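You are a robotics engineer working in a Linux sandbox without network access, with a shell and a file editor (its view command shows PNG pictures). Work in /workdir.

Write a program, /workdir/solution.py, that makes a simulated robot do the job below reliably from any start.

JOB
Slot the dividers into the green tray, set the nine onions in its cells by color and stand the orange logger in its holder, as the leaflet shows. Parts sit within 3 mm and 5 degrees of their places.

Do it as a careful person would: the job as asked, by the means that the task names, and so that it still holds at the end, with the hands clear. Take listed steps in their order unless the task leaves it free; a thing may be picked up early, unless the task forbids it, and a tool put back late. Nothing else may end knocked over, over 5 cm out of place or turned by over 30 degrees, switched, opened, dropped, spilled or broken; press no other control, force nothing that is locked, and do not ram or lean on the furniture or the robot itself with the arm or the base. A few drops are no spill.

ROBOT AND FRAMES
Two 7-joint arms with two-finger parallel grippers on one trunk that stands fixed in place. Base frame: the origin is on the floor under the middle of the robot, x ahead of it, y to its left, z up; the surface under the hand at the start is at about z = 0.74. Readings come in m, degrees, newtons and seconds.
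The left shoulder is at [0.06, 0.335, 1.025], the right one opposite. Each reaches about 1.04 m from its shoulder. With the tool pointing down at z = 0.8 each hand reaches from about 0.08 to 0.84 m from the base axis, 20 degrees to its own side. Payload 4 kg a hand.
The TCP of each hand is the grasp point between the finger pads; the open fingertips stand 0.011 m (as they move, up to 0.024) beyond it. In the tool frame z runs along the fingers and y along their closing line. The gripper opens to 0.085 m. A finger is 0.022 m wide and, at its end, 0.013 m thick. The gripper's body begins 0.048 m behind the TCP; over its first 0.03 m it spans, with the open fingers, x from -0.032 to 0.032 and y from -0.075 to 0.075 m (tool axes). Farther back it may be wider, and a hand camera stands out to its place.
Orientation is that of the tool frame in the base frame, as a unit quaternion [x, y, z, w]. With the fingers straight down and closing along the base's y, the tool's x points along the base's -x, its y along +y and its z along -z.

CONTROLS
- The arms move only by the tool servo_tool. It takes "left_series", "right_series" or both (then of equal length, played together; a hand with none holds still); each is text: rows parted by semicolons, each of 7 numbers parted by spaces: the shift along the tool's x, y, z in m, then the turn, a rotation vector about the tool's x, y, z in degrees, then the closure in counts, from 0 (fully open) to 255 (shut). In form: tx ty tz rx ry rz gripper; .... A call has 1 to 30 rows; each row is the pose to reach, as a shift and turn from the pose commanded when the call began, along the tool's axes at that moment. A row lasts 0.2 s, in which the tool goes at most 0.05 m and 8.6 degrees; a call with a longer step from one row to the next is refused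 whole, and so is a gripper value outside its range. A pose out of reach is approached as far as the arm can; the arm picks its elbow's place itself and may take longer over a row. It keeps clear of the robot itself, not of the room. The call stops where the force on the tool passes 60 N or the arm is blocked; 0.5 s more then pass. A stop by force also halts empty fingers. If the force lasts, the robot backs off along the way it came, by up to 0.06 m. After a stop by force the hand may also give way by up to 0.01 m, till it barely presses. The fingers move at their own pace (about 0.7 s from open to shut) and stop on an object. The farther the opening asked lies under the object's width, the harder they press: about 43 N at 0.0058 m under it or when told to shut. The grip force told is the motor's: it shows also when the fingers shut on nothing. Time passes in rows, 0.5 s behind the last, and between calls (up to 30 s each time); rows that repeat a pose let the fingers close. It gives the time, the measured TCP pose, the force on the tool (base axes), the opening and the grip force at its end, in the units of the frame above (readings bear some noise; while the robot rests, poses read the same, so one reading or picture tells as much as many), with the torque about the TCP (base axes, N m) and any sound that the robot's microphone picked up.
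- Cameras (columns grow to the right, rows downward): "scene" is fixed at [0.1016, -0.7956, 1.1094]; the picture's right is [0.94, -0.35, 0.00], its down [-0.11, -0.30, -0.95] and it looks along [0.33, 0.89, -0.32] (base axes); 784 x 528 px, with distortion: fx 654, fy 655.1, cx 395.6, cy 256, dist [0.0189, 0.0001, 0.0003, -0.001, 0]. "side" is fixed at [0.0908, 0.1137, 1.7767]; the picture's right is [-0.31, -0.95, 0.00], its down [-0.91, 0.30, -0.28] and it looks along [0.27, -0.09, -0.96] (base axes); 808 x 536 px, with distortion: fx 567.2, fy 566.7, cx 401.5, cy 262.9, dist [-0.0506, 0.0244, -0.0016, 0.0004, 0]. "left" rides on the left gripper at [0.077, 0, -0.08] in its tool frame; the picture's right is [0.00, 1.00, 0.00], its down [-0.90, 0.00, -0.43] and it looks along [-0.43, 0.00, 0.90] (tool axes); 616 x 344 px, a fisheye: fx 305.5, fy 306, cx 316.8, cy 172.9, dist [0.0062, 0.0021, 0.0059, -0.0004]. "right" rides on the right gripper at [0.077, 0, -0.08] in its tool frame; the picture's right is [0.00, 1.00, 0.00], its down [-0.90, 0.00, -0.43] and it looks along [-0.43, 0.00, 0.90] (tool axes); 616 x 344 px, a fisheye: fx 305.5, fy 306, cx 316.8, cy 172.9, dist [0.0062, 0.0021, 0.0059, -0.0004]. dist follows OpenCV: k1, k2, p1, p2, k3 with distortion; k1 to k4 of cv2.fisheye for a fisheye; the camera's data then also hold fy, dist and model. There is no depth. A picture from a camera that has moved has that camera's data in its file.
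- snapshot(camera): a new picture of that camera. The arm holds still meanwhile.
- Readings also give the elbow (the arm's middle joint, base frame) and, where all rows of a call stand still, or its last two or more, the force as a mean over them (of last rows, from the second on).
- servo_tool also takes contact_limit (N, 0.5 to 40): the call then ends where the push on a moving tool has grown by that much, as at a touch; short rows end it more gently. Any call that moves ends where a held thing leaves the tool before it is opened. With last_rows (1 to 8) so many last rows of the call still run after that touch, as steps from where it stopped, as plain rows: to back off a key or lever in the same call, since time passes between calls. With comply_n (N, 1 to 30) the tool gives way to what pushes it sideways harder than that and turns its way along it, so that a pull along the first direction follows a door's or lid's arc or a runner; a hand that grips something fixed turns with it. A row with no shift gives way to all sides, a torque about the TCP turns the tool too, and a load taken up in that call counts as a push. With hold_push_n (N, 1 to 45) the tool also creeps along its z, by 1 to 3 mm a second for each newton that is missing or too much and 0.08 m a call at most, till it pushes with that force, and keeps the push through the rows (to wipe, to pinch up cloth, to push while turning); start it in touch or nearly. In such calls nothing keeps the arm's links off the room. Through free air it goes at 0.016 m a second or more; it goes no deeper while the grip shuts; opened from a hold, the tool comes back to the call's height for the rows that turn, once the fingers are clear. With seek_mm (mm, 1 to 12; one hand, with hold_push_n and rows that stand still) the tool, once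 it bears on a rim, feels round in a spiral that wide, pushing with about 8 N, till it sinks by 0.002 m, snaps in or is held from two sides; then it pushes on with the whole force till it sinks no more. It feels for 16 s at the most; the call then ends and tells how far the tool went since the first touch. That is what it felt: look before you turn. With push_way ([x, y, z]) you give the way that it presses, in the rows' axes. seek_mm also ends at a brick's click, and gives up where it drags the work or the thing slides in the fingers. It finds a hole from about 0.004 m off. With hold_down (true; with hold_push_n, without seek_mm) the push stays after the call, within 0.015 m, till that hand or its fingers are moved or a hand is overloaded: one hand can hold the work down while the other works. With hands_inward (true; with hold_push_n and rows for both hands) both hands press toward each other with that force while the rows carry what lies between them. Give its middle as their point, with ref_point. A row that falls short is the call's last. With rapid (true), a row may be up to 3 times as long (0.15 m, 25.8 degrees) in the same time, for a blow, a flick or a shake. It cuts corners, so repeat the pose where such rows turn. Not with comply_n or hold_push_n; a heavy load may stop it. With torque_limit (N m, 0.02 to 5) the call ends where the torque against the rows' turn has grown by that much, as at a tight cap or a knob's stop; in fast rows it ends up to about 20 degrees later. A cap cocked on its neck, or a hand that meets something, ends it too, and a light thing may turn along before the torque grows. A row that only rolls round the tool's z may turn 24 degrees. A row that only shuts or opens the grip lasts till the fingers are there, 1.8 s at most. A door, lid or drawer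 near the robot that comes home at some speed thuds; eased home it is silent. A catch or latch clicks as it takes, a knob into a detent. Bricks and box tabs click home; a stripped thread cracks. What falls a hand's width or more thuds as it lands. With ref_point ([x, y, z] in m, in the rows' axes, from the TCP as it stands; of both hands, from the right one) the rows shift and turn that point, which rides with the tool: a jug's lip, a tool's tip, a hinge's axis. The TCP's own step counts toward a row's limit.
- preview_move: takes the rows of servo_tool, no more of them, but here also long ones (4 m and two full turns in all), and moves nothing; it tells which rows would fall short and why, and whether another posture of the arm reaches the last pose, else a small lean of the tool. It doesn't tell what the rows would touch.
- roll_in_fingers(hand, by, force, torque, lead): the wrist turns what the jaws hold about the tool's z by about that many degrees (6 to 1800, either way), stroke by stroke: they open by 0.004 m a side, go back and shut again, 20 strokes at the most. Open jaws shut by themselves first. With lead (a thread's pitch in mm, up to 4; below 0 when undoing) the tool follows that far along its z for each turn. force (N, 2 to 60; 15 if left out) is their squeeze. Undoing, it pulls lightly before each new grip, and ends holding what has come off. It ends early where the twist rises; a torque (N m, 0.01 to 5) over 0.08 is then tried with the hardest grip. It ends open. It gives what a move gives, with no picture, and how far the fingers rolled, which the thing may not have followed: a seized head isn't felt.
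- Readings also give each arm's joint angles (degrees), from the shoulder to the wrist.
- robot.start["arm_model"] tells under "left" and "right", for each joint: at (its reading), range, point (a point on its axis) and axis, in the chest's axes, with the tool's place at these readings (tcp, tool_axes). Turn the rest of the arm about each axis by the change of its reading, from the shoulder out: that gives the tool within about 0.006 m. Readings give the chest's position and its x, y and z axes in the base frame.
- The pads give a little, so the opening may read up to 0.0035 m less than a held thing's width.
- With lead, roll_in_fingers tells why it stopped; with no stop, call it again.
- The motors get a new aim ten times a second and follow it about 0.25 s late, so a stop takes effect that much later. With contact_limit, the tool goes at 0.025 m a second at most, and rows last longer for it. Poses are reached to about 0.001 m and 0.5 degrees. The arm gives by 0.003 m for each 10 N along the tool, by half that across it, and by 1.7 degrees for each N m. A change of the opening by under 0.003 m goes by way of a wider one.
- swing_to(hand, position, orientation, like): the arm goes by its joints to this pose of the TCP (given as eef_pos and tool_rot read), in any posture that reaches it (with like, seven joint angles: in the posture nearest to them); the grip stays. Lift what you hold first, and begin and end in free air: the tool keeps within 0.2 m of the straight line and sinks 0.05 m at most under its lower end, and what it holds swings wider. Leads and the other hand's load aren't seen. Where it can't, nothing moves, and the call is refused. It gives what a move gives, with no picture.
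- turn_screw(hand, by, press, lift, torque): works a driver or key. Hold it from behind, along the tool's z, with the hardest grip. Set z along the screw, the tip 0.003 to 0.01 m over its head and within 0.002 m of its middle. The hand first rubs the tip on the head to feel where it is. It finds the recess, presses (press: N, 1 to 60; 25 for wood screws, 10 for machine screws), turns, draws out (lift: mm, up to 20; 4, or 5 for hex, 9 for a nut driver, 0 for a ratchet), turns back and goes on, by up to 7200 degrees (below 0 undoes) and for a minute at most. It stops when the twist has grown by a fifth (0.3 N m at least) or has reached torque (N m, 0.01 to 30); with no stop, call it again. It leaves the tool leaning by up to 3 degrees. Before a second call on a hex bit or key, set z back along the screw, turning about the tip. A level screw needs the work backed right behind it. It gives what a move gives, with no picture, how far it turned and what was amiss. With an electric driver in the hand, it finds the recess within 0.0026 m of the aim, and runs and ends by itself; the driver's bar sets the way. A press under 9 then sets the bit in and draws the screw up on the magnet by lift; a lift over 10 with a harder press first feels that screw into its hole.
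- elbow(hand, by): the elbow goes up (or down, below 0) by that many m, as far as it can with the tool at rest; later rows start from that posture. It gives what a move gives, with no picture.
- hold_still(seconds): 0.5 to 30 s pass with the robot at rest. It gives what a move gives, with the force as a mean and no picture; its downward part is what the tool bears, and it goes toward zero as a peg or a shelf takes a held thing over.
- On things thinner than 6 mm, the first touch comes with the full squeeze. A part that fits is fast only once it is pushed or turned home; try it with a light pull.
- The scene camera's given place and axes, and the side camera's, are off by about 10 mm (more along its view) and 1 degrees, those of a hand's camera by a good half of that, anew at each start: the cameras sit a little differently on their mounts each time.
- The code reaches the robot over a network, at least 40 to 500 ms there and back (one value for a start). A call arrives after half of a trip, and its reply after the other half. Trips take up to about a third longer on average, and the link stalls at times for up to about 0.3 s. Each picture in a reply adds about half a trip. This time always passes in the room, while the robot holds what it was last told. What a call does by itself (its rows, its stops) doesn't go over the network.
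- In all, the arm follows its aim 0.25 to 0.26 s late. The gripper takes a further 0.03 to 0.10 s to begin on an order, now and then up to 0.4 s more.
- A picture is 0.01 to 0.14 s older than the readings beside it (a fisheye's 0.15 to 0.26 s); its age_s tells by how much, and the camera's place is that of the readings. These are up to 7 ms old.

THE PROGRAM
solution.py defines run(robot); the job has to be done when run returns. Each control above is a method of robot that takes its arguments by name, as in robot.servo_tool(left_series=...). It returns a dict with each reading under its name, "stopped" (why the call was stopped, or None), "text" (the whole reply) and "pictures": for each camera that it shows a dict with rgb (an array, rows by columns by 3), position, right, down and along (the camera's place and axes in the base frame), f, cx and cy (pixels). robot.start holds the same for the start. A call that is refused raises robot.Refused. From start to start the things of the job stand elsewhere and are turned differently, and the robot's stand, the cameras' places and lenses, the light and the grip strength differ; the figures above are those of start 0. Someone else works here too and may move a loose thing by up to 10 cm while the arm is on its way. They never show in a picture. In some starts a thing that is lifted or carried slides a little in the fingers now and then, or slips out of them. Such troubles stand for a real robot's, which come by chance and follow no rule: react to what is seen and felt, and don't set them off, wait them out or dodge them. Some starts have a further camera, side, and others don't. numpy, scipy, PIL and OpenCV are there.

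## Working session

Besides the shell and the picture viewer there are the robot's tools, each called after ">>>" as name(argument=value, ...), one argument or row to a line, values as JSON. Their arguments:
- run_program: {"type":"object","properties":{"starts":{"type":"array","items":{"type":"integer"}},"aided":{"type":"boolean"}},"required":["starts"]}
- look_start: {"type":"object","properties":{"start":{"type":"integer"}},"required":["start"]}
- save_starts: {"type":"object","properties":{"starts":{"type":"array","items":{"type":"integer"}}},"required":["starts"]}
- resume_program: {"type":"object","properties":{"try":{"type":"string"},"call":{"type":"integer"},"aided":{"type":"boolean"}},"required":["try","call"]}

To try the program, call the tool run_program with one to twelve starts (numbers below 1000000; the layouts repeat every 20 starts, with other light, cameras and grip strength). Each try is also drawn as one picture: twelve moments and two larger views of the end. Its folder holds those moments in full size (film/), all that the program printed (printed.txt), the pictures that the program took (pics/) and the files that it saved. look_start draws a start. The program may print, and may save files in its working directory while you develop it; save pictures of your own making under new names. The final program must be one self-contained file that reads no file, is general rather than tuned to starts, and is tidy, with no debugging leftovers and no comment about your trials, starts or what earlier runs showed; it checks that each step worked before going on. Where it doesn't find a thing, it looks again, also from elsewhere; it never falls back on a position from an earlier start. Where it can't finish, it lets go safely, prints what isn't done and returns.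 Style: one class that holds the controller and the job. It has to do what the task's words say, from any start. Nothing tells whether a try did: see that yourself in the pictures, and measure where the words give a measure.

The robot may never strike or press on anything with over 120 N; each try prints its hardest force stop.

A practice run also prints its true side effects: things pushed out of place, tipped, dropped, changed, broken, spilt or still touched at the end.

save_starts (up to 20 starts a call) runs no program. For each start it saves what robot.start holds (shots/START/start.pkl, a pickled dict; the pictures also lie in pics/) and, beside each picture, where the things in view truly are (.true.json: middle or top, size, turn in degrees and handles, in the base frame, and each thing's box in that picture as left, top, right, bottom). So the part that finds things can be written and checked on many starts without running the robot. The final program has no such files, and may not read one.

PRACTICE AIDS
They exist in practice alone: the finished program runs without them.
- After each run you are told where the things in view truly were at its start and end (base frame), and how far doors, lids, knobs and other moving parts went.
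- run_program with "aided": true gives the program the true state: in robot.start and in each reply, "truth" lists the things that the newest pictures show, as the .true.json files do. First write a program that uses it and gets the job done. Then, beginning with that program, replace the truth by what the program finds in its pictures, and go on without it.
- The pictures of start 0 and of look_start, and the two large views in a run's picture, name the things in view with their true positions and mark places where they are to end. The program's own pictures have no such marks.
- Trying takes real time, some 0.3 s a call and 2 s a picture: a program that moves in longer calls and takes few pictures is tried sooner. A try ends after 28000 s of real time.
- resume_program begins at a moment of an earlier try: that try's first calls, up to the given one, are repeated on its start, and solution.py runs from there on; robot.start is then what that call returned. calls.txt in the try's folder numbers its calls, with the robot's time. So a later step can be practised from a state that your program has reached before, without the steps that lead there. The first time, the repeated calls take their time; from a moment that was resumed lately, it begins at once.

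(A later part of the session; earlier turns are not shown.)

```bash
cd /workdir/dev; cat src/b_vision.py
```

```text
def make_view(picture, tcp, tool, gap, mount):
    """A hand camera's picture, balanced on the table and with the fingers masked out."""
    frame = Rotation.from_matrix(np.c_[picture['right'], picture['down'], picture['along']]).as_matrix()
    view = SimpleNamespace(tcp=tcp, frame=frame, dist=np.array(picture['dist']),
                           focal=np.array([picture['f'], picture['fy']]),
                           centre=np.array([picture['cx'], picture['cy']]))
    aim(view, mount)
    rgb = picture['rgb'].astype(np.float32)
    pixels = grid(np.arange(rgb.shape[1]), np.arange(rgb.shape[0]))
    view.usable = (np.linalg.norm((pixels - view.centre) / view.focal, axis=-1) < 1.08).astype(np.float32)
    view.usable[:2] = view.usable[-2:] = view.usable[:, :2] = view.usable[:, -2:] = 0
    for side in (-1, 1):
        finger = [(x * half, side * (gap / 2 + y), fingertip(gap) - back)
                  for half, back, ys in ((0.012, -0.002, (-0.002, 0.010)), (0.012, 0.025, (0, 0.016)),
                                         (0.017, 0.052, (-0.008, 0.034 - 0.2 * gap)))
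                  for x in (-1, 1) for y in ys]
        hull = cv2.convexHull(project(view, tcp + np.array(finger) @ tool.T).astype(np.int32))
        cv2.fillConvexPoly(view.usable, hull, 0)
        cv2.polylines(view.usable, [hull], True, 0, 9)
    table = raised(grid(np.arange(0.22, 0.8, 0.008), np.arange(-0.7, 0.7, 0.008)), TABLE)
    spots = project(view, table)
    greys = sample(rgb, spots)[sample(view.usable, spots) > 0.99]
    greys = greys[(np.ptp(greys, axis=1) < 0.23 * greys.max(1)) & (greys.max(1) > 70)]
    view.rgb = rgb / (np.median(greys, 0) if len(greys) > 30 else np.percentile(rgb, 80, (0, 1))).astype(np.float32)
    view.light = view.rgb.mean(-1)
    view.hue, view.saturation = tint(cv2.GaussianBlur(view.rgb, (0, 0), 0.8))
    return view


def aim(view, mount):
    """Sets the camera's pose from its mount: a shift from the TCP and a turn, in its own axes."""
    view.eye = view.tcp + view.frame @ mount[:3]
    view.axes = view.frame @ Rotation.from_rotvec(mount[3:]).as_matrix()


def project(view, points):
    local = (points - view.eye) @ view.axes
    off_axis = np.hypot(local[..., 0], local[..., 1]) + 1e-12
    angle = np.minimum(np.arctan2(off_axis, local[..., 2]), 1.5)
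    bent = angle * np.polyval(np.r_[view.dist[::-1], 1], angle ** 2)
    return view.centre + view.focal * local[..., :2] * (bent / off_axis)[..., None]


def sight_lines(view, pixels):
    flat = (np.asarray(pixels, float) - view.centre) / view.focal
    angle = bent = np.linalg.norm(flat, axis=-1, keepdims=True)
    for _ in range(4):
        angle = bent / np.polyval(np.r_[view.dist[::-1], 1], angle ** 2)
    return np.concatenate([unit(flat) * np.sin(angle), np.cos(angle)], -1) @ view.axes.T


def to_plane(view, pixels, height):
    """Where the lines of sight through these pixels meet a level plane."""
    lines = sight_lines(view, pixels)
    return view.eye + lines * (height - view.eye[2]) / np.minimum(lines[..., 2:], -0.05)


def sample(image, pixels):
    """The image's values at these pixels, and zero outside it."""
    flat = pixels.reshape(-1, 1, 2).astype(np.float32)
    parts = [cv2.remap(image, flat[k:k + 30000], None, cv2.INTER_LINEAR) for k in range(0, len(flat), 30000)]
    return np.concatenate(parts).reshape(pixels.shape[:-1] + image.shape[2:])


def sees(view, points):
    return sample(view.usable, project(view, points)) > 0.99


def tint(rgb):
    level = rgb.mean(-1) + 0.02
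    a, b = (rgb[..., 0] - rgb[..., 1]) / level, (rgb[..., 1] - rgb[..., 2]) / level
    return np.degrees(np.arctan2(b, a)), np.hypot(a, b)


def coloured(view, colour):
    """1 where the picture has this colour, else 0."""
    if colour == 'white':
        return ((view.saturation < 0.18) & (view.light > 0.7)).astype(np.float32)
    if colour == 'ribbed':
        red = view.rgb[..., 0]
        return np.clip(4 * (1 - red / (cv2.morphologyEx(red, cv2.MORPH_CLOSE, np.ones((13, 13))) + 0.01)), 0, 1)
    hue, tolerance, least = COLOURS[colour]
    return ((abs(wrap(view.hue - hue)) < tolerance) & (view.saturation > least)).astype(np.float32)


def share(view, colour, points):
    """The share of the visible ones among these points that has the colour."""
    visible = sees(view, points)
    return (sample(coloured(view, colour), project(view, points)) * visible).sum(-1) / np.maximum(visible.sum(-1), 1)


def patch(x, y, half_x, half_y):
    xs, ys = (np.linspace(-half, half, 1 + int(half / 0.0019)) * (half > 0) for half in (half_x, half_y))
    return grid(x + xs, y + ys).reshape(-1, 2)


def border(half_x, half_y, half_width):
    return np.concatenate([patch(side * half_x, 0, half_width, half_y) for side in (-1, 1)]
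                          + [patch(0, side * half_y, half_x, half_width) for side in (-1, 1)])


def match(views, pattern, yaws, middle=TABLE_MIDDLE, span=(0.5, 0.85), cell=0.004):
    """The best place and score of a pattern, whose parts are (colour, height, points, weight)."""
    spots = grid(*(np.arange(-half, half, cell) for half in span)) + middle
    layers = {}
    for colour, height, _, _ in pattern:
        if (colour, height) not in layers:
            votes, count = 0, 0
            for view in views:
                pixels = project(view, raised(spots, height))
                votes = votes + sample(coloured(view, colour) * view.usable, pixels)
                count = count + sample(view.usable, pixels)
            layers[colour, height] = votes / np.maximum(count, 1)
    reach = int(max(np.linalg.norm(part[2], axis=1).max() for part in pattern) / cell) + 2
    best = (None, -np.inf)
    for yaw in yaws:
        kernels = {key: np.zeros((2 * reach + 1, 2 * reach + 1), np.float32) for key in layers}
        for colour, height, points, weight in pattern:
            columns, rows = np.round(turned(points, yaw) / cell).astype(int).T + reach
            np.add.at(kernels[colour, height], (rows, columns), weight / len(points))
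        score = sum(cv2.filter2D(layers[key], -1, kernels[key], borderType=cv2.BORDER_CONSTANT) for key in layers)
        if score.max() > best[1]:
            best = (np.r_[spots.reshape(-1, 2)[score.argmax()], yaw], float(score.max()))
    return best


def search_tray(views):
    pattern = [('green', 0.765, patch(0, 0, 0.10, 0.09), 0.25),
               ('green', 0.765, border(*(TRAY_HALF - 0.008), 0.006), 0.5),
               ('green', 0.765, border(*(TRAY_HALF + 0.02), 0.012), -0.6),
               ('yellow', RIM, patch(0, -0.124, 0.032, 0.008), 0.25)]
    place, score = match(views, pattern, np.arange(0, 360, 4))
    return place if score > 0.4 else None


def search_rack(views):
    pattern = [('wood', 0.753, patch(0, 0, 0.068, 0.066), 1.0), ('wood', 0.753, border(0.086, 0.084, 0.01), -1.0),
               ('blue', 0.768, np.concatenate([patch(0, y, 0.107, 0.002) for y in RACK_SLOTS]), 2.0),
               ('blue', 0.768, border(0.125, 0.09, 0.01), -1.0)]
    place, score = match(views, pattern, np.arange(-90, 90, 3))
    return place if score > 0.55 else None


def search_leaflet(views):
    """The middle of the leaflet's foot, with y pointing behind it, found from its printed trays."""
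    pattern = []
    for x, slope, _, _ in LEAFLET_ICONS:
        back, height = slope * np.sin(LEAFLET_LEAN), TABLE + slope * np.cos(LEAFLET_LEAN)
        pattern += [('print', height, patch(x, back, 0.028, 0.012), 1 / 9),
                    ('print', height, patch(x + 0.066, back, 0.012, 0.012), -1 / 9)]
    place, score = match(views, pattern, np.arange(-130, -49, 3), np.array([0.7, 0.0]), (0.4, 0.75))
    return fit_leaflet(views, place) if score > 0.25 else None


def fit_leaflet(views, guess):
    """The leaflet's place at which its printed trays stand out best from the paper round them."""
    inner = np.concatenate([patch(*icon) for icon in LEAFLET_ICONS])[::3]
    outer = np.concatenate([border(half_x + 0.009, half_y + 0.005, 0.004) + (x, slope)
                            for x, slope, half_x, half_y in LEAFLET_ICONS])[::3]
    prints = [cv2.GaussianBlur(coloured(view, 'print') * view.usable, (0, 0), 1.5) for view in views]

    def ink(place, points):
        spots = raised(placed(place, points * [1, np.sin(LEAFLET_LEAN)]), TABLE + points[:, 1] * np.cos(LEAFLET_LEAN))
        pixels = [project(view, spots) for view in views]
        return (sum(sample(image, where).sum() for image, where in zip(prints, pixels))
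                / (1 + sum(sample(view.usable, where).sum() for view, where in zip(views, pixels))))

    return minimize(lambda place: ink(place, outer) - ink(place, inner), guess, method='Nelder-Mead',
                    options={'initial_simplex': guess + np.diag([0.015, 0.015, 4, 0])[:, :3], 'maxfev': 120}).x


def hide_leaflet(view, leaflet):
    """Masks the leaflet out of the view, so that its print is not taken for things."""
    lines = sight_lines(view, grid(np.arange(view.rgb.shape[1]), np.arange(view.rgb.shape[0])))
    normal = np.r_[turned([0, np.cos(LEAFLET_LEAN)], leaflet[2]), -np.sin(LEAFLET_LEAN)]
    lengths = (np.r_[leaflet[:2], TABLE] - view.eye) @ normal / (lines @ normal + 1e-9)
    hits = view.eye + lengths[..., None] * lines
    view.usable[(lengths > 0) & (abs(relative(leaflet, hits[..., :2])[..., 0]) < LEAFLET_HALF_WIDTH)
                & (hits[..., 2] > TABLE) & (hits[..., 2] < LEAFLET_TOP)] = 0


def strongest_step(image, pixels, normals, window, signed=True):
    """Along each normal, the offset of the steepest fall (or change) of the image, and its size."""
    offsets = np.arange(-window - 3, window + 3.01, 0.25)
    profiles = sample(image, pixels[:, None] + offsets[:, None] * normals[:, None])
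    slope = -4 * gaussian_filter1d(profiles, 3.5, axis=1, order=1)
    slope = slope if signed else np.linalg.norm(slope, axis=-1)
    rows, peak = np.arange(len(slope)), slope[:, 12:-12].argmax(1) + 12
    before, top, after = (slope[rows, peak + k] for k in (-1, 0, 1))
    return offsets[peak] + 0.25 * np.clip((before - after) / (2 * (before - 2 * top + after) - 1e-9), -1, 1), top


def tray_outline(view, tray):
    """Points of the tray's silhouette, with the wall's direction and normal at each."""
    outward = np.repeat([(1, 0), (-1, 0), (0, 1), (0, -1)], 40, axis=0)
    along = abs(outward[:, ::-1])
    points = placed(tray, (outward + along * np.tile(np.linspace(-0.92, 0.92, 40), 4)[:, None]) * TRAY_HALF)
    outward, along = raised(turned(outward, tray[2]), 0), raised(turned(along, tray[2]), 0)
    facing = ((view.eye - raised(points, 0)) * outward).sum(1) > 0
    points = raised(points, np.where(facing, TABLE, RIM))
    grazing = unit(np.cross(along, view.eye - points))
    grazing *= np.sign((grazing * (outward + [0, 0, 0.01])).sum(1))[:, None]
    rounding = 0.001 * (grazing - outward - np.where(facing, -1, 1)[:, None] * [0, 0, 1])
    return points + rounding, along, outward, facing


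def tray_edges(view, tray, window):
    """Where the green ends near the expected silhouette: which points, their pixels and normals."""
    points, along, outward, facing = tray_outline(view, tray)
    pixels = project(view, points)
    normals = unit(project(view, points + 0.001 * along) - pixels)[:, ::-1] * [1, -1]
    normals *= np.sign(((project(view, points + 0.001 * outward) - pixels) * normals).sum(1))[:, None]
    green = view.rgb[..., 1] - view.rgb[..., 0]
    found = pixels + strongest_step(green, pixels, normals, window)[0][:, None] * normals
    inside, outside = found - 3 * normals, found + 3 * normals
    good = ((sample(green, inside) > 0.08) & (abs(sample(green, outside)) < 0.07)
            & (sample(view.light, outside) > 0.4)
            & (sample(view.usable, inside) > 0.99) & (sample(view.usable, outside) > 0.99))
    return np.flatnonzero(good), found[good], normals[good], np.where(facing, 0.3, 1.0)[good]


def fit_tray(views, tray, mount=None):
    """Fits the tray's place to its silhouette, and with it the camera's mount if one is given.

    Returns the place and the mount, or None where too little of the silhouette agrees.
    """
    def misfits(values):
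        if mount is not None:
            for view in views:
                aim(view, mount + values[3:] * [1e-3, 1e-3, 1e-3, 2e-3, 2e-3, 2e-3])
        place = tray + values[:3] * [1e-3, 1e-3, 0.3]
        return [((project(view, tray_outline(view, place)[0][index]) - found) * normals).sum(1) * weight
                for view, (index, found, normals, weight) in zip(views, edges)]

    values = np.zeros(3 if mount is None else 9)
    for window in (22, 12, 5, 3):
        edges = [tray_edges(view, tray + values[:3] * [1e-3, 1e-3, 0.3], window) for view in views]
        values = least_squares(lambda v: np.concatenate(misfits(v) + [0.02 * v[:3], 0.1 * v[3:]]), values,
                               loss='soft_l1', f_scale=0.3).x
    agreeing = [index[abs(misfit) < 0.9] for (index, *_), misfit in zip(edges, misfits(values))]
    place = tray + values[:3] * [1e-3, 1e-3, 0.3]
    outside = raised(placed(place, border(*(TRAY_HALF + 0.015), 0.004)), RIM)
    for view, index, edge in zip(views, agreeing, edges):
        walls = np.bincount(index // 40, minlength=4)
        if (min(walls[:2].sum(), walls[2:].sum()) < 10 or len(index) < 0.7 * len(edge[0])
                or share(view, 'green', outside) > 0.15):
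            return None
    return place, None if mount is None else mount + values[3:] * [1e-3, 1e-3, 1e-3, 2e-3, 2e-3, 2e-3]


def divider_signal(view, colour):
    return view.light if colour == 'white' else view.rgb[..., 2] - view.rgb[..., 0]


def measure_divider(view, guess, colour, slack):
    """The place of a divider in the rack near the guess, if its top edge looks as long as it should, or None."""
    signal, half, top = divider_signal(view, colour), DIVIDER_LENGTH[colour] / 2, RACK_FLOOR + DIVIDER_HEIGHT

    def ridge(points):
        across = turned([0, 1], guess[2])
        strips = [np.mean([sample(signal, project(view, raised(points + (offset + k) * across, top)))
                           for k in (-0.0008, 0, 0.0008)], 0) for offset in (0, -0.0045, 0.0045)]
        return strips[0] - np.maximum(strips[1], strips[2]), strips[0] - (strips[1] + strips[2]) / 2

    along = np.linspace(-0.75, 0.75, 40) * half
    lines = grid(np.arange(-0.012, 0.0121, 0.0004), np.arange(-0.12, 0.121, 0.004)).reshape(-1, 2)
    points = np.stack(np.broadcast_arrays(along, lines[:, :1] + lines[:, 1:] * along), -1)
    strength = np.tanh(ridge(placed(guess, points))[0] / 0.25).mean(1)
    offset, slope = lines[strength.argmax()]
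    line = np.r_[placed(guess, [0, offset]), guess[2] + np.degrees(np.arctan(slope))]
    if strength.max() < 0.25 or share(view, colour, raised(placed(line, raised(along[:, None], 0)), top)) < 0.7:
        return None
    step = 0.0002
    along = np.arange(-half - 0.05, half + 0.05, step)
    points = placed(line, raised(along[:, None], 0))
    profile = ridge(points)[1]
    present = np.clip(profile / max(np.percentile(profile[abs(along) < half], 30), 0.03), -0.2, 1)
    count = round(2 * half / step)
    start = np.convolve(present - 0.5, np.ones(count), 'valid').argmax()
    rise = gaussian_filter1d(profile, 4, order=1)
    ends = []
    for index, sign in ((start, 1), (start + count, -1)):
        near = np.arange(max(index - 20, 0), min(index + 21, len(along)))
        ends.append(near[(sign * rise[near]).argmax()])
    if not sees(view, raised(points[ends], top)).all() or abs(np.ptp(along[ends]) - 2 * half) > slack:
        return None
    weights = np.linalg.norm(raised(points[ends], top) - view.eye, axis=1) ** -4.0
    return np.r_[placed(line, [np.average(along[ends] + [half, -half], weights=weights), 0]), line[2]]


def divider_miss(view, slot, colour):
    """How far a divider's ends are off the height of the rim, seen from aside; infinite if it is not in the slot."""
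    far_edge = -0.002 * np.sign(relative(slot, view.eye[:2])[1])
    signal, lifts, misses = divider_signal(view, colour), np.arange(-0.02, 0.036, 0.0004), []
    for end in (-0.075, 0.075):
        edge = raised(placed(slot, patch(end, far_edge, 0.015, 0)), RIM)
        fall = -gaussian_filter1d(sample(signal, project(view, edge + lifts[:, None, None] * UP)).mean(1), 3, order=1)
        lift = lifts[fall.argmax()]
        misses.append(abs(lift) if share(view, colour, edge + (lift - 0.004) * UP) > 0.5 else np.inf)
    return max(misses)


def ball_rim(view, centres, radius, count):
    """Pixels on the silhouettes of balls, with their outward normals."""
    sight = unit(centres - view.eye)
    first = unit(np.cross(sight, view.axes[:, 1]))
    angles = np.arange(count)[:, None] * 2 * np.pi / count
    spokes = np.cos(angles) * first[..., None, :] + np.sin(angles) * np.cross(sight, first)[..., None, :]
    sine = (radius / np.linalg.norm(centres - view.eye, axis=-1))[..., None, None]
    rim = centres[..., None, :] + radius * (np.sqrt(1 - sine ** 2) * spokes - sine * sight[..., None, :])
    pixels = project(view, rim)
    return pixels, unit(pixels - pixels.mean(-2, keepdims=True))


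def roundness(view, centres, blur):
    """For each centre, how well an onion's silhouette there lies on the picture's edges (0 to 1)."""
    smooth = cv2.GaussianBlur(view.rgb, (0, 0), blur)
    dx, dy = (cv2.Sobel(smooth, -1, *order) * blur / 8 for order in ((1, 0), (0, 1)))
    tensor = np.dstack([(dx * dx - dy * dy).sum(-1), 2 * (dx * dy).sum(-1)])
    tensor /= (dx * dx + dy * dy).sum(-1)[..., None] + 0.018 ** 2
    pixels, normals = ball_rim(view, centres, ONION_RADIUS, 24)
    doubled = np.stack([normals[..., 0] ** 2 - normals[..., 1] ** 2, 2 * normals[..., 0] * normals[..., 1]], -1)
    usable = sample(view.usable, pixels)
    return ((sample(tensor, pixels) * doubled).sum(-1) * usable).sum(-1) / np.maximum(usable.sum(-1), 21)


def fit_onion(view, guess, level):
    """The onion that lies on this level near the guess, or None."""
    height = level + ONION_WAIST

    def rim(values):
        return ball_rim(view, np.r_[values[:2], height], values[2], 48)

    values = np.r_[guess, ONION_RADIUS]
    scale = view.focal[0] / np.linalg.norm(np.r_[guess, height] - view.eye)
    for window in (0.005, 0.003, 0.002):
        pixels, normals = rim(values)
        offsets, size = strongest_step(view.rgb, pixels, normals, max(2, round(window * scale)), signed=False)
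        found = pixels + offsets[:, None] * normals
        good = (sample(view.usable, found) > 0.99) & (size > 0.015)
        if good.sum() < 26:
            return None
        fit = least_squares(lambda v: np.r_[((rim(v)[0] - found) * normals).sum(1)[good] / scale,
                                            2 * (v[2] - ONION_RADIUS)],
                            values, loss='cauchy', f_scale=0.0005, x_scale=0.001)
        values = fit.x
    if (abs(fit.fun) < 0.0012).sum() < 26 or abs(values[2] - ONION_RADIUS) > 0.003:
        return None
    centre = np.r_[values[:2], height]
    skin = np.concatenate([ball_rim(view, centre, part * values[2], 24)[0] for part in (0.4, 0.6, 0.8)])
    skin = skin[sample(view.usable, skin) > 0.99]
    for colour in ('red', 'brown', 'white'):
        if sample(coloured(view, colour), skin).mean() > 0.7:
            return thing_at(colour + ' onion', values[:2], level, values[2])
    return None


def find_onions(view, level):
    """The onions within the view's steep part; level tells how high the ground is at a spot."""
    height = TABLE + ONION_WAIST
    span = 1.25 * (view.eye[2] - height)
    axis = np.arange(-span, span, 0.003)
    spots = grid(axis, axis) + view.eye[:2]
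    levels = level(spots)
    centres = raised(spots, levels + ONION_WAIST)
    wanted = sees(view, centres) & (distance(centres, view.eye) < np.where(levels > TABLE, 0.6, 1) * span)
    score = np.zeros(wanted.shape, np.float32)
    score[wanted] = roundness(view, centres[wanted], 1.3)
    peaks = (score == cv2.dilate(score, np.ones((15, 15)))) & (score > 0.42)
    return list(filter(None, (fit_onion(view, *peak) for peak in zip(spots[peaks], levels[peaks]))))


def fit_cap(view, centre):
    """The spot of an upright logger's cap, fitted to the orange round this centre, or None."""
    normals = heading(np.arange(32) * 360 / 32).T
    orange = view.rgb[..., 0] - view.rgb[..., 2]
    scale = view.focal[0] / np.linalg.norm(centre - view.eye)

    def rim(values):
        rings = [raised(values[:2] + values[2] * normals, centre[2] + end * (CAP_HEIGHT / 2 - 0.001)) for end in (-1, 1)]
        pixels = project(view, np.concatenate(rings))
        return pixels[(pixels @ normals.T).argmax(0)]

    values = np.r_[centre[:2], LOGGER_RADIUS]
    for window in (0.006, 0.003, 0.002):
        pixels = rim(values)
        offsets, size = strongest_step(orange, pixels, normals, max(2, round(window * scale)))
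        found = pixels + offsets[:, None] * normals
        good = (sample(view.usable, found) > 0.99) & (size > 0.05)
        if good.sum() < 22:
            return None
        fit = least_squares(lambda v: ((rim(v) - found) * normals).sum(1)[good] / scale, values,
                            loss='cauchy', f_scale=0.0005, x_scale=0.001)
        values = fit.x
    if (abs(fit.fun) < 0.0012).sum() < 22 or abs(values[2] - LOGGER_RADIUS) > 0.0015:
        return None
    return values[:2]


def find_upright_logger(view, level):
    """The logger, found by the green dot amid its orange cap, or None."""
    redness = cv2.GaussianBlur(view.rgb[..., 0] - view.rgb[..., 1], (0, 0), 0.8)
    around = cv2.morphologyEx(redness, cv2.MORPH_CLOSE, cv2.getStructuringElement(cv2.MORPH_ELLIPSE, (13, 13)))
    dip = (around - redness) * view.usable
    for dot in np.argwhere((dip == cv2.dilate(dip, np.ones((9, 9)))) & (around > 0.15) & (dip > 0.4 * around)):
        ground = level(to_plane(view, dot[::-1], TABLE + LOGGER_HEIGHT)[:2])
        top = to_plane(view, dot[::-1], ground + LOGGER_HEIGHT)
        if share(view, 'orange', top + raised(0.007 * heading(np.arange(0, 360, 30)).T, 0)) > 0.9:
            spot = fit_cap(view, top - CAP_HEIGHT / 2 * UP)
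            if spot is not None and distance(spot, top) < 0.003:
                return thing_at('logger', spot, ground)
    return None


def find_fallen_logger(view):
    """The logger where it lies on its side, found by its cap, whose ribs are on the body's side, or None."""
    axis, top = TABLE + LOGGER_RADIUS, TABLE + 1.8 * LOGGER_RADIUS
    pattern = [('orange', axis, patch(0, 0, 0.012, 0.011), 1.0), ('orange', axis, border(0.017, 0.016, 0.002), -1.0),
               ('ribbed', top, patch(-0.006, 0, 0.002, 0.007), 1.0), ('ribbed', top, patch(0.005, 0, 0.004, 0.007), -1.0),
               ('white', top, patch(-0.029, 0, 0.011, 0.006), 0.5)]
    mask = cv2.morphologyEx(coloured(view, 'orange') * view.usable, cv2.MORPH_CLOSE, np.ones((5, 5)))
    _, _, stats, middles = cv2.connectedComponentsWithStats(mask.astype(np.uint8))
    for spot, pixels in zip(to_plane(view, middles[1:], axis), stats[1:, cv2.CC_STAT_AREA]):
        area = pixels * (np.linalg.norm(spot - view.eye) / view.focal[0]) ** 2
        if 4e-4 < area < 9e-4 and distance(spot, view.eye) < 0.8 * (view.eye[2] - axis):
            place, score = match([view], pattern, np.arange(0, 360, 5), spot[:2], (0.05, 0.05), 0.001)
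            if score > 1.55:
                return thing_at('logger', place[:2], TABLE, lying=place[2])
    return None
```

```bash
cd /workdir/dev; cat src/c_geom.py; cat src/d_robot.py
```

```text
def tool_axes(yaw, pitch):
    """The tool's axes as columns. The camera looks along the yaw, and a pitch tips the fingers that way."""
    angles = np.stack(np.broadcast_arrays(yaw, -np.asarray(pitch)), -1)
    return Rotation.from_euler('ZY', angles, degrees=True).as_matrix() * [-1, 1, -1]


def pose_of(position, axes):
    yaw = bearing(axes[:2, 1]) - 90
    return np.r_[position, yaw, np.degrees(np.arctan2(axes[:2, 2] @ heading(yaw), -axes[2, 2]))]


def at_height(pose, height):
    return np.r_[pose[:2], height, pose[3:]]


def steps(start, goal, shift, turn=ROW_TURN):
    """Evenly spaced poses after start, up to goal."""
    count = max(np.linalg.norm((goal - start)[:3]) / shift, np.linalg.norm((goal - start)[3:]) / turn, 1)
    return np.linspace(start, goal, int(np.ceil(count - 1e-6)) + 1)[1:]


def paced(path, shift):
    """Rows along a path of poses that start and end gently."""
    moves = np.diff(path, axis=0)
    lengths = np.maximum(np.linalg.norm(moves[:, :3], axis=1) / shift, np.linalg.norm(moves[:, 3:], axis=1) / ROW_TURN)
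    marks = np.r_[0, np.cumsum(lengths + 1e-9)]
    count = int(np.ceil(marks[-1])) + 2
    speeds = np.minimum(np.minimum(np.arange(1, count + 1), np.arange(count, 0, -1)) / 2.5, 1)
    times = np.cumsum(speeds) / speeds.sum() * marks[-1]
    return np.stack([np.interp(times, marks, column) for column in path.T], -1)


def box_gap(place, half, points):
    """How far these points are outside a box that stands at the place."""
    beyond = abs(relative(place, points)) - half
    return np.linalg.norm(np.maximum(beyond, 0), axis=-1) + np.minimum(beyond.max(-1), 0)


def counts(gap):
    return int(round(np.clip(255 * (1 - gap / 0.085), 0, 255)))


class Job:
    """The controller and the job. A step that fails raises RuntimeError and is tried afresh."""

    def __init__(self, robot):
        self.robot = robot
        self.state = robot.start
        self.shoulder, self.roll_sign, self.mount = {}, {}, {}
        self.pose, self.command, self.doubt = {}, {}, {}
        self.grip = dict.fromkeys(HANDS, 0)
        self.held = dict.fromkeys(HANDS)
        self.calibrated = set()
        self.views = []
        self.tray = self.rack = self.leaflet = self.logger = None
        self.onions = []
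        for hand in HANDS:
            model, picture = robot.start['arm_model'][hand], robot.start['pictures'][hand]
            self.shoulder[hand] = np.add(robot.start['chest position'], model['point'][1])
            self.roll_sign[hand] = np.sign(model['axis'][6][2])
            frame = np.c_[picture['right'], picture['down'], picture['along']]
            self.mount[hand] = np.r_[(picture['position'] - self.measured(hand)[0]) @ frame, 0, 0, 0]
            self.resync(hand)

    # Moving

    def measured(self, hand):
        return np.array(self.state[hand + '_eef_pos']), Rotation.from_quat(self.state[hand + '_tool_rot']).as_matrix()

    def gap(self, hand):
        return self.state[hand + '_finger_gap']

    def arm(self, hand, poses):
        """From the shoulder to the wrist, for these poses."""
        fingers = tool_axes(poses[..., 3], poses[..., 4])[..., 2]
        return poses[..., :3] - WRIST * fingers - self.shoulder[hand]

    def resync(self, hand, doubt=1.0):
        """Takes the measured pose as the commanded one, after a call that ended early."""
        self.command[hand] = self.measured(hand)
        self.pose[hand] = pose_of(*self.command[hand])
        self.doubt[hand] = doubt

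    def follow(self, hand, poses, **options):
        """Plays the poses as rows. Returns False if a touch or the arm's reach ended them early."""
        poses = np.concatenate([poses, poses[-1:]])
        for part in np.array_split(poses, np.ceil(len(poses) / (30 if options else 21))):
            origin, axes = self.command[hand]
            turns = axes.T @ tool_axes(part[:, 3], part[:, 4])
            rows = np.c_[(part[:, :3] - origin) @ axes, Rotation.from_matrix(turns).as_rotvec(degrees=True)]
            series = '; '.join(' '.join('%.6f' % value for value in row) + ' %d' % self.grip[hand] for row in rows)
            self.state = self.robot.servo_tool(**{hand + '_series': series}, **options)
            position, measured = self.measured(hand)
            goal, goal_axes = part[-1, :3], tool_axes(*part[-1, 3:])
            twist = Rotation.from_matrix(goal_axes.T @ measured).as_rotvec()
            if self.state['stopped'] or np.linalg.norm(position - goal) > 0.008 or np.linalg.norm(twist) > 0.05:
                self.resync(hand, 0.1 if self.state['stopped'] else 1.0)
                self.check_hold(hand)
                return False
            loaded = np.linalg.norm(self.state[hand + '_wrist_force']) > 2.5
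            gain = 0 if loaded else self.doubt[hand] / (self.doubt[hand] + 1)
            self.doubt[hand] = self.doubt[hand] * (1 - gain) + 0.02
            self.command[hand] = (goal + gain * (position - goal),
                                  goal_axes @ Rotation.from_rotvec(gain * twist).as_matrix())
            self.pose[hand] = part[-1]
        self.check_hold(hand)
        return True

    def check_hold(self, hand):
        if self.held[hand] and self.gap(hand) < self.held[hand].least_gap:
            lost, self.held[hand] = self.held[hand], None
            raise RuntimeError('the %s slipped out of the fingers' % lost.name)

    def near_turn(self, hand, pose):
        """The same pose, with its yaw counted from the hand's present one."""
        return np.r_[pose[:3], self.pose[hand][3] + wrap(pose[3] - self.pose[hand][3]), pose[4]]

    def glide(self, hand, pose, shift=0.025):
        """A short straight move through free air."""
        if not self.follow(hand, paced(np.array([self.pose[hand], self.near_turn(hand, pose)]), shift)):
            raise RuntimeError('the %s arm could not finish a move' % hand)

    def feel(self, hand, pose, limit, shift=0.002):
        """A slow straight move that ends at a touch. Returns True if there was none."""
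        return self.follow(hand, steps(self.pose[hand], self.near_turn(hand, pose), shift, 1.0), contact_limit=limit)

    def rise(self, hand, height=CARRY):
        if self.pose[hand][2] < height - 0.002:
            self.glide(hand, at_height(self.pose[hand], height), 0.02)

    def set_gap(self, hand, gap):
        self.grip[hand] = counts(gap)
        self.state = self.robot.servo_tool(**{hand + '_series': '; '.join(['0 0 0 0 0 0 %d' % self.grip[hand]] * 2)})

    def leaflet_gap(self, hand, poses):
        """How far the hand and what it holds stay from the leaflet, for each pose."""
        if self.leaflet is None:
            return np.ones(len(poses))
        balls = np.concatenate([HAND_BALLS, self.held[hand].balls]) if self.held[hand] else HAND_BALLS
        centres = poses[:, None, :3] + balls[:, :3] @ tool_axes(poses[:, 3], poses[:, 4]).transpose(0, 2, 1)
        x, y = np.moveaxis(relative(self.leaflet, centres[..., :2]), -1, 0)
        before = (centres[..., 2] - TABLE) * np.sin(LEAFLET_LEAN) - y * np.cos(LEAFLET_LEAN)
        outside = np.max([before, abs(x) - LEAFLET_HALF_WIDTH, y - LEAFLET_DEPTH, centres[..., 2] - LEAFLET_TOP], 0)
        return (outside - balls[:, 3]).min(1)

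    def route(self, hand, goal):
        """A path to the goal that keeps off the shoulder, the leaflet and the ends of the wrist's roll."""
        start, goal = self.pose[hand].copy(), np.array(goal, float)
        ends = [bearing(self.arm(hand, pose)) for pose in (start, goal)]
        roll = self.roll_sign[hand] * self.state[hand + '_joint angles'][6]
        roll += wrap(start[3] - ends[0] - 180 - roll)
        goal[3] = start[3] + ends[1] - ends[0] + wrap(goal[3] - ends[1] - 180) - roll
        least = min(0.33, *(np.linalg.norm(self.arm(hand, pose)[:2]) for pose in (start, goal)))
        back = np.r_[turned([0, -1], -90 if self.leaflet is None else self.leaflet[2]), 0, 0, 0]
        paths = []
        for pull in np.arange(0, 0.26, 0.05):
            corners = [start, start + pull * back, goal + pull * back, goal]
            path = np.concatenate([[start]] + [steps(a, b, 0.01, 3) for a, b in zip(corners, corners[1:])])
            arm = self.arm(hand, path)[:, :2]
            path[:, :2] += unit(arm) * np.maximum(least - np.linalg.norm(arm, axis=1), 0)[:, None]
            gaps = self.leaflet_gap(hand, path)
            if gaps.min() >= min(0.02, gaps[0], gaps[-1]) - 0.002:
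                return path
            paths.append((gaps.min(), path))
        gap, path = max(paths, key=lambda option: option[0])
        if gap < 0:
            raise RuntimeError('the leaflet is in the way')
        return path

    def raise_elbow(self, hand, tolerance=45):
        """Brings the elbow back above the arm if it has swung out by more than the tolerance."""
        arm = unit(self.arm(hand, self.pose[hand]))
        elbow, up = (unit(v - v @ arm * arm) for v in (self.state[hand + '_elbow'] - self.shoulder[hand], np.eye(3)[2]))
        if elbow @ up < np.cos(np.radians(tolerance)):
            self.state = self.robot.elbow(hand=hand, by=0.25)
            self.resync(hand)

    def travel(self, hand, goal):
        self.rise(hand)
        for _ in range(3):
            arrived = self.follow(hand, paced(self.route(hand, goal), 0.03 if self.held[hand] else ROW_SHIFT))
            self.raise_elbow(hand, 45 if arrived else 5)
            if arrived:
                return
        raise RuntimeError('the %s arm could not get to its place' % hand)

    def park(self, hand):
        spot = self.shoulder[hand][:2] + 0.37 * heading(38 * SIDE[hand])
        if distance(self.pose[hand], spot) > 0.02:
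            self.travel(hand, np.r_[spot, 0.96, 180 + 38 * SIDE[hand], 0])

    def take_turn(self, hand):
        """Clears the other arm away, so that this one can work."""
        self.park('left' if hand == 'right' else 'right')
        if hand not in self.calibrated:
            self.calibrate(hand)

    def strain(self, hand, poses):
        """A cost for working in each pose and above it: infinite out of reach or at the leaflet."""
        above = poses.copy()
        above[:, 2] = np.maximum(poses[:, 2], CARRY)
        arm = self.arm(hand, poses)
        near, far = np.linalg.norm(arm[:, :2], axis=1), np.linalg.norm(self.arm(hand, above), axis=1)
        roll = abs(wrap(poses[:, 3] - bearing(arm.T) - 180))
        room = np.minimum(self.leaflet_gap(hand, poses), self.leaflet_gap(hand, above))
        cost = ((roll / 100) ** 4 + (poses[:, 4] / 8) ** 2 + 60 * np.maximum(0.30 - near, 0)
                + 40 * np.maximum(far - 0.68, 0) + 100 * np.maximum(0.04 - room, 0))
        return np.where((near > 0.26) & (far < 0.722) & (roll < 140) & (room > 0.008), cost, np.inf)

    # Looking

    def view(self, hand, picture=None):
        if picture is None:
            picture = self.robot.snapshot(camera=hand)['pictures'][hand]
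        view = make_view(picture, *self.measured(hand), self.gap(hand), self.mount[hand])
        view.hand = hand
        return view

    def look(self, hand, spot, yaw=None, ahead=0.06, height=LOOK):
        """A view in which the spot lies this far ahead of the point under the camera, as nearly as can be."""
        outward = bearing(spot - self.shoulder[hand][:2])
        yaws = outward + 180 + np.arange(-120, 121, 15) if yaw is None else np.array([yaw])
        shifts = grid(np.arange(-0.3, 0.301, 0.01), np.arange(-0.3, 0.301, 0.01)).reshape(-1, 2)
        shifts = shifts[np.argsort(np.linalg.norm(shifts, axis=1))]
        for tried in (shifts[:1], shifts[::3]):
            poses = np.array([np.r_[spot + heading(angle) * (CAMERA_BEHIND - ahead) + shift, height, angle, 0]
                              for angle in yaws for shift in tried])
            cost = self.strain(hand, poses) + 200 * np.tile(np.linalg.norm(tried, axis=1), len(yaws))
            cost[np.linalg.norm(self.arm(hand, poses)[:, :2], axis=1) < 0.28 + 0.6 * (height - LOOK)] = np.inf
            if np.isfinite(cost.min()):
                self.travel(hand, poses[cost.argmin()])
                return self.view(hand)
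        raise RuntimeError('there is no place to look from')

    def survey(self, hand):
        """Views of this arm's half of the table, from places that stay short of the leaflet."""
        self.rise(hand, HIGH)
        side, views = SIDE[hand], []
        turn = 1 if self.roll_sign[hand] * self.state[hand + '_joint angles'][6] < 0 else -1
        for y, yaw in ((0.07 if turn == side else 0.19, 90), (0.33, 90), (0.22, 170)):
            self.travel(hand, np.array([0.47, side * y, HIGH, turn * yaw, 0]))
            views.append(self.view(hand))
        return views

    def look_round(self):
        """Surveys the whole table with both hands."""
        self.views = []
        for hand in ('right', 'left'):
            self.park('left' if hand == 'right' else 'right')
            self.views += self.survey(hand)

    def calibrate(self, hand):
        """Finds the camera's true mount from views of the tray in several directions."""
        for _ in range(3):
            facing = bearing(self.tray[:2] - self.shoulder[hand][:2]) + 180
            turns = ((90, 0.05, LOOK), (0, -0.05, HIGH - 0.03), (0, 0.06, LOOK), (-90, -0.05, LOOK))
            views = [self.look(hand, self.tray[:2] + turned([0, aside], facing + turn), facing + turn, 0.075, height)
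                     for turn, aside, height in turns]
            fit = fit_tray(views, self.tray, self.mount[hand])
            if fit:
                self.tray, self.mount[hand] = fit
                self.calibrated.add(hand)
                for view in self.views:
                    aim(view, self.mount[view.hand])
                return
            self.tray = self.first_found(search_tray, views[-2:], 'tray')
        raise RuntimeError('the %s camera could not be set up on the tray' % hand)

    def first_found(self, search, views, name):
        """The result of a search in these views or, failing that, in a new survey."""
        found = search(views)
        if found is None:
            self.look_round()
            found = search(self.views)
        if found is None:
            raise RuntimeError('the %s was not found' % name)
        return found

    def find_tray(self, hand, local, yaw, ahead):
        """Measures the tray from above a point of it, looking along a yaw in its frame."""
        for attempt in range(4):
            before = self.tray
            if attempt % 2 == 0:
                view = self.look(hand, placed(before, local), before[2] + yaw, ahead)
            else:
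                view = self.look(hand, before[:2], None, 0.08, HIGH - 0.03)
            fit = fit_tray([view], before)
            if fit is None or distance(fit[0], before) > 0.012 or abs(wrap(fit[0][2] - before[2])) > 4:
                found = search_tray([view])
                fit = found is not None and fit_tray([view], found)
            if fit:
                self.tray = fit[0]
                if attempt % 2 == 0 and distance(self.tray, before) < 0.012:
                    return view
        raise RuntimeError('the tray could not be measured')
```

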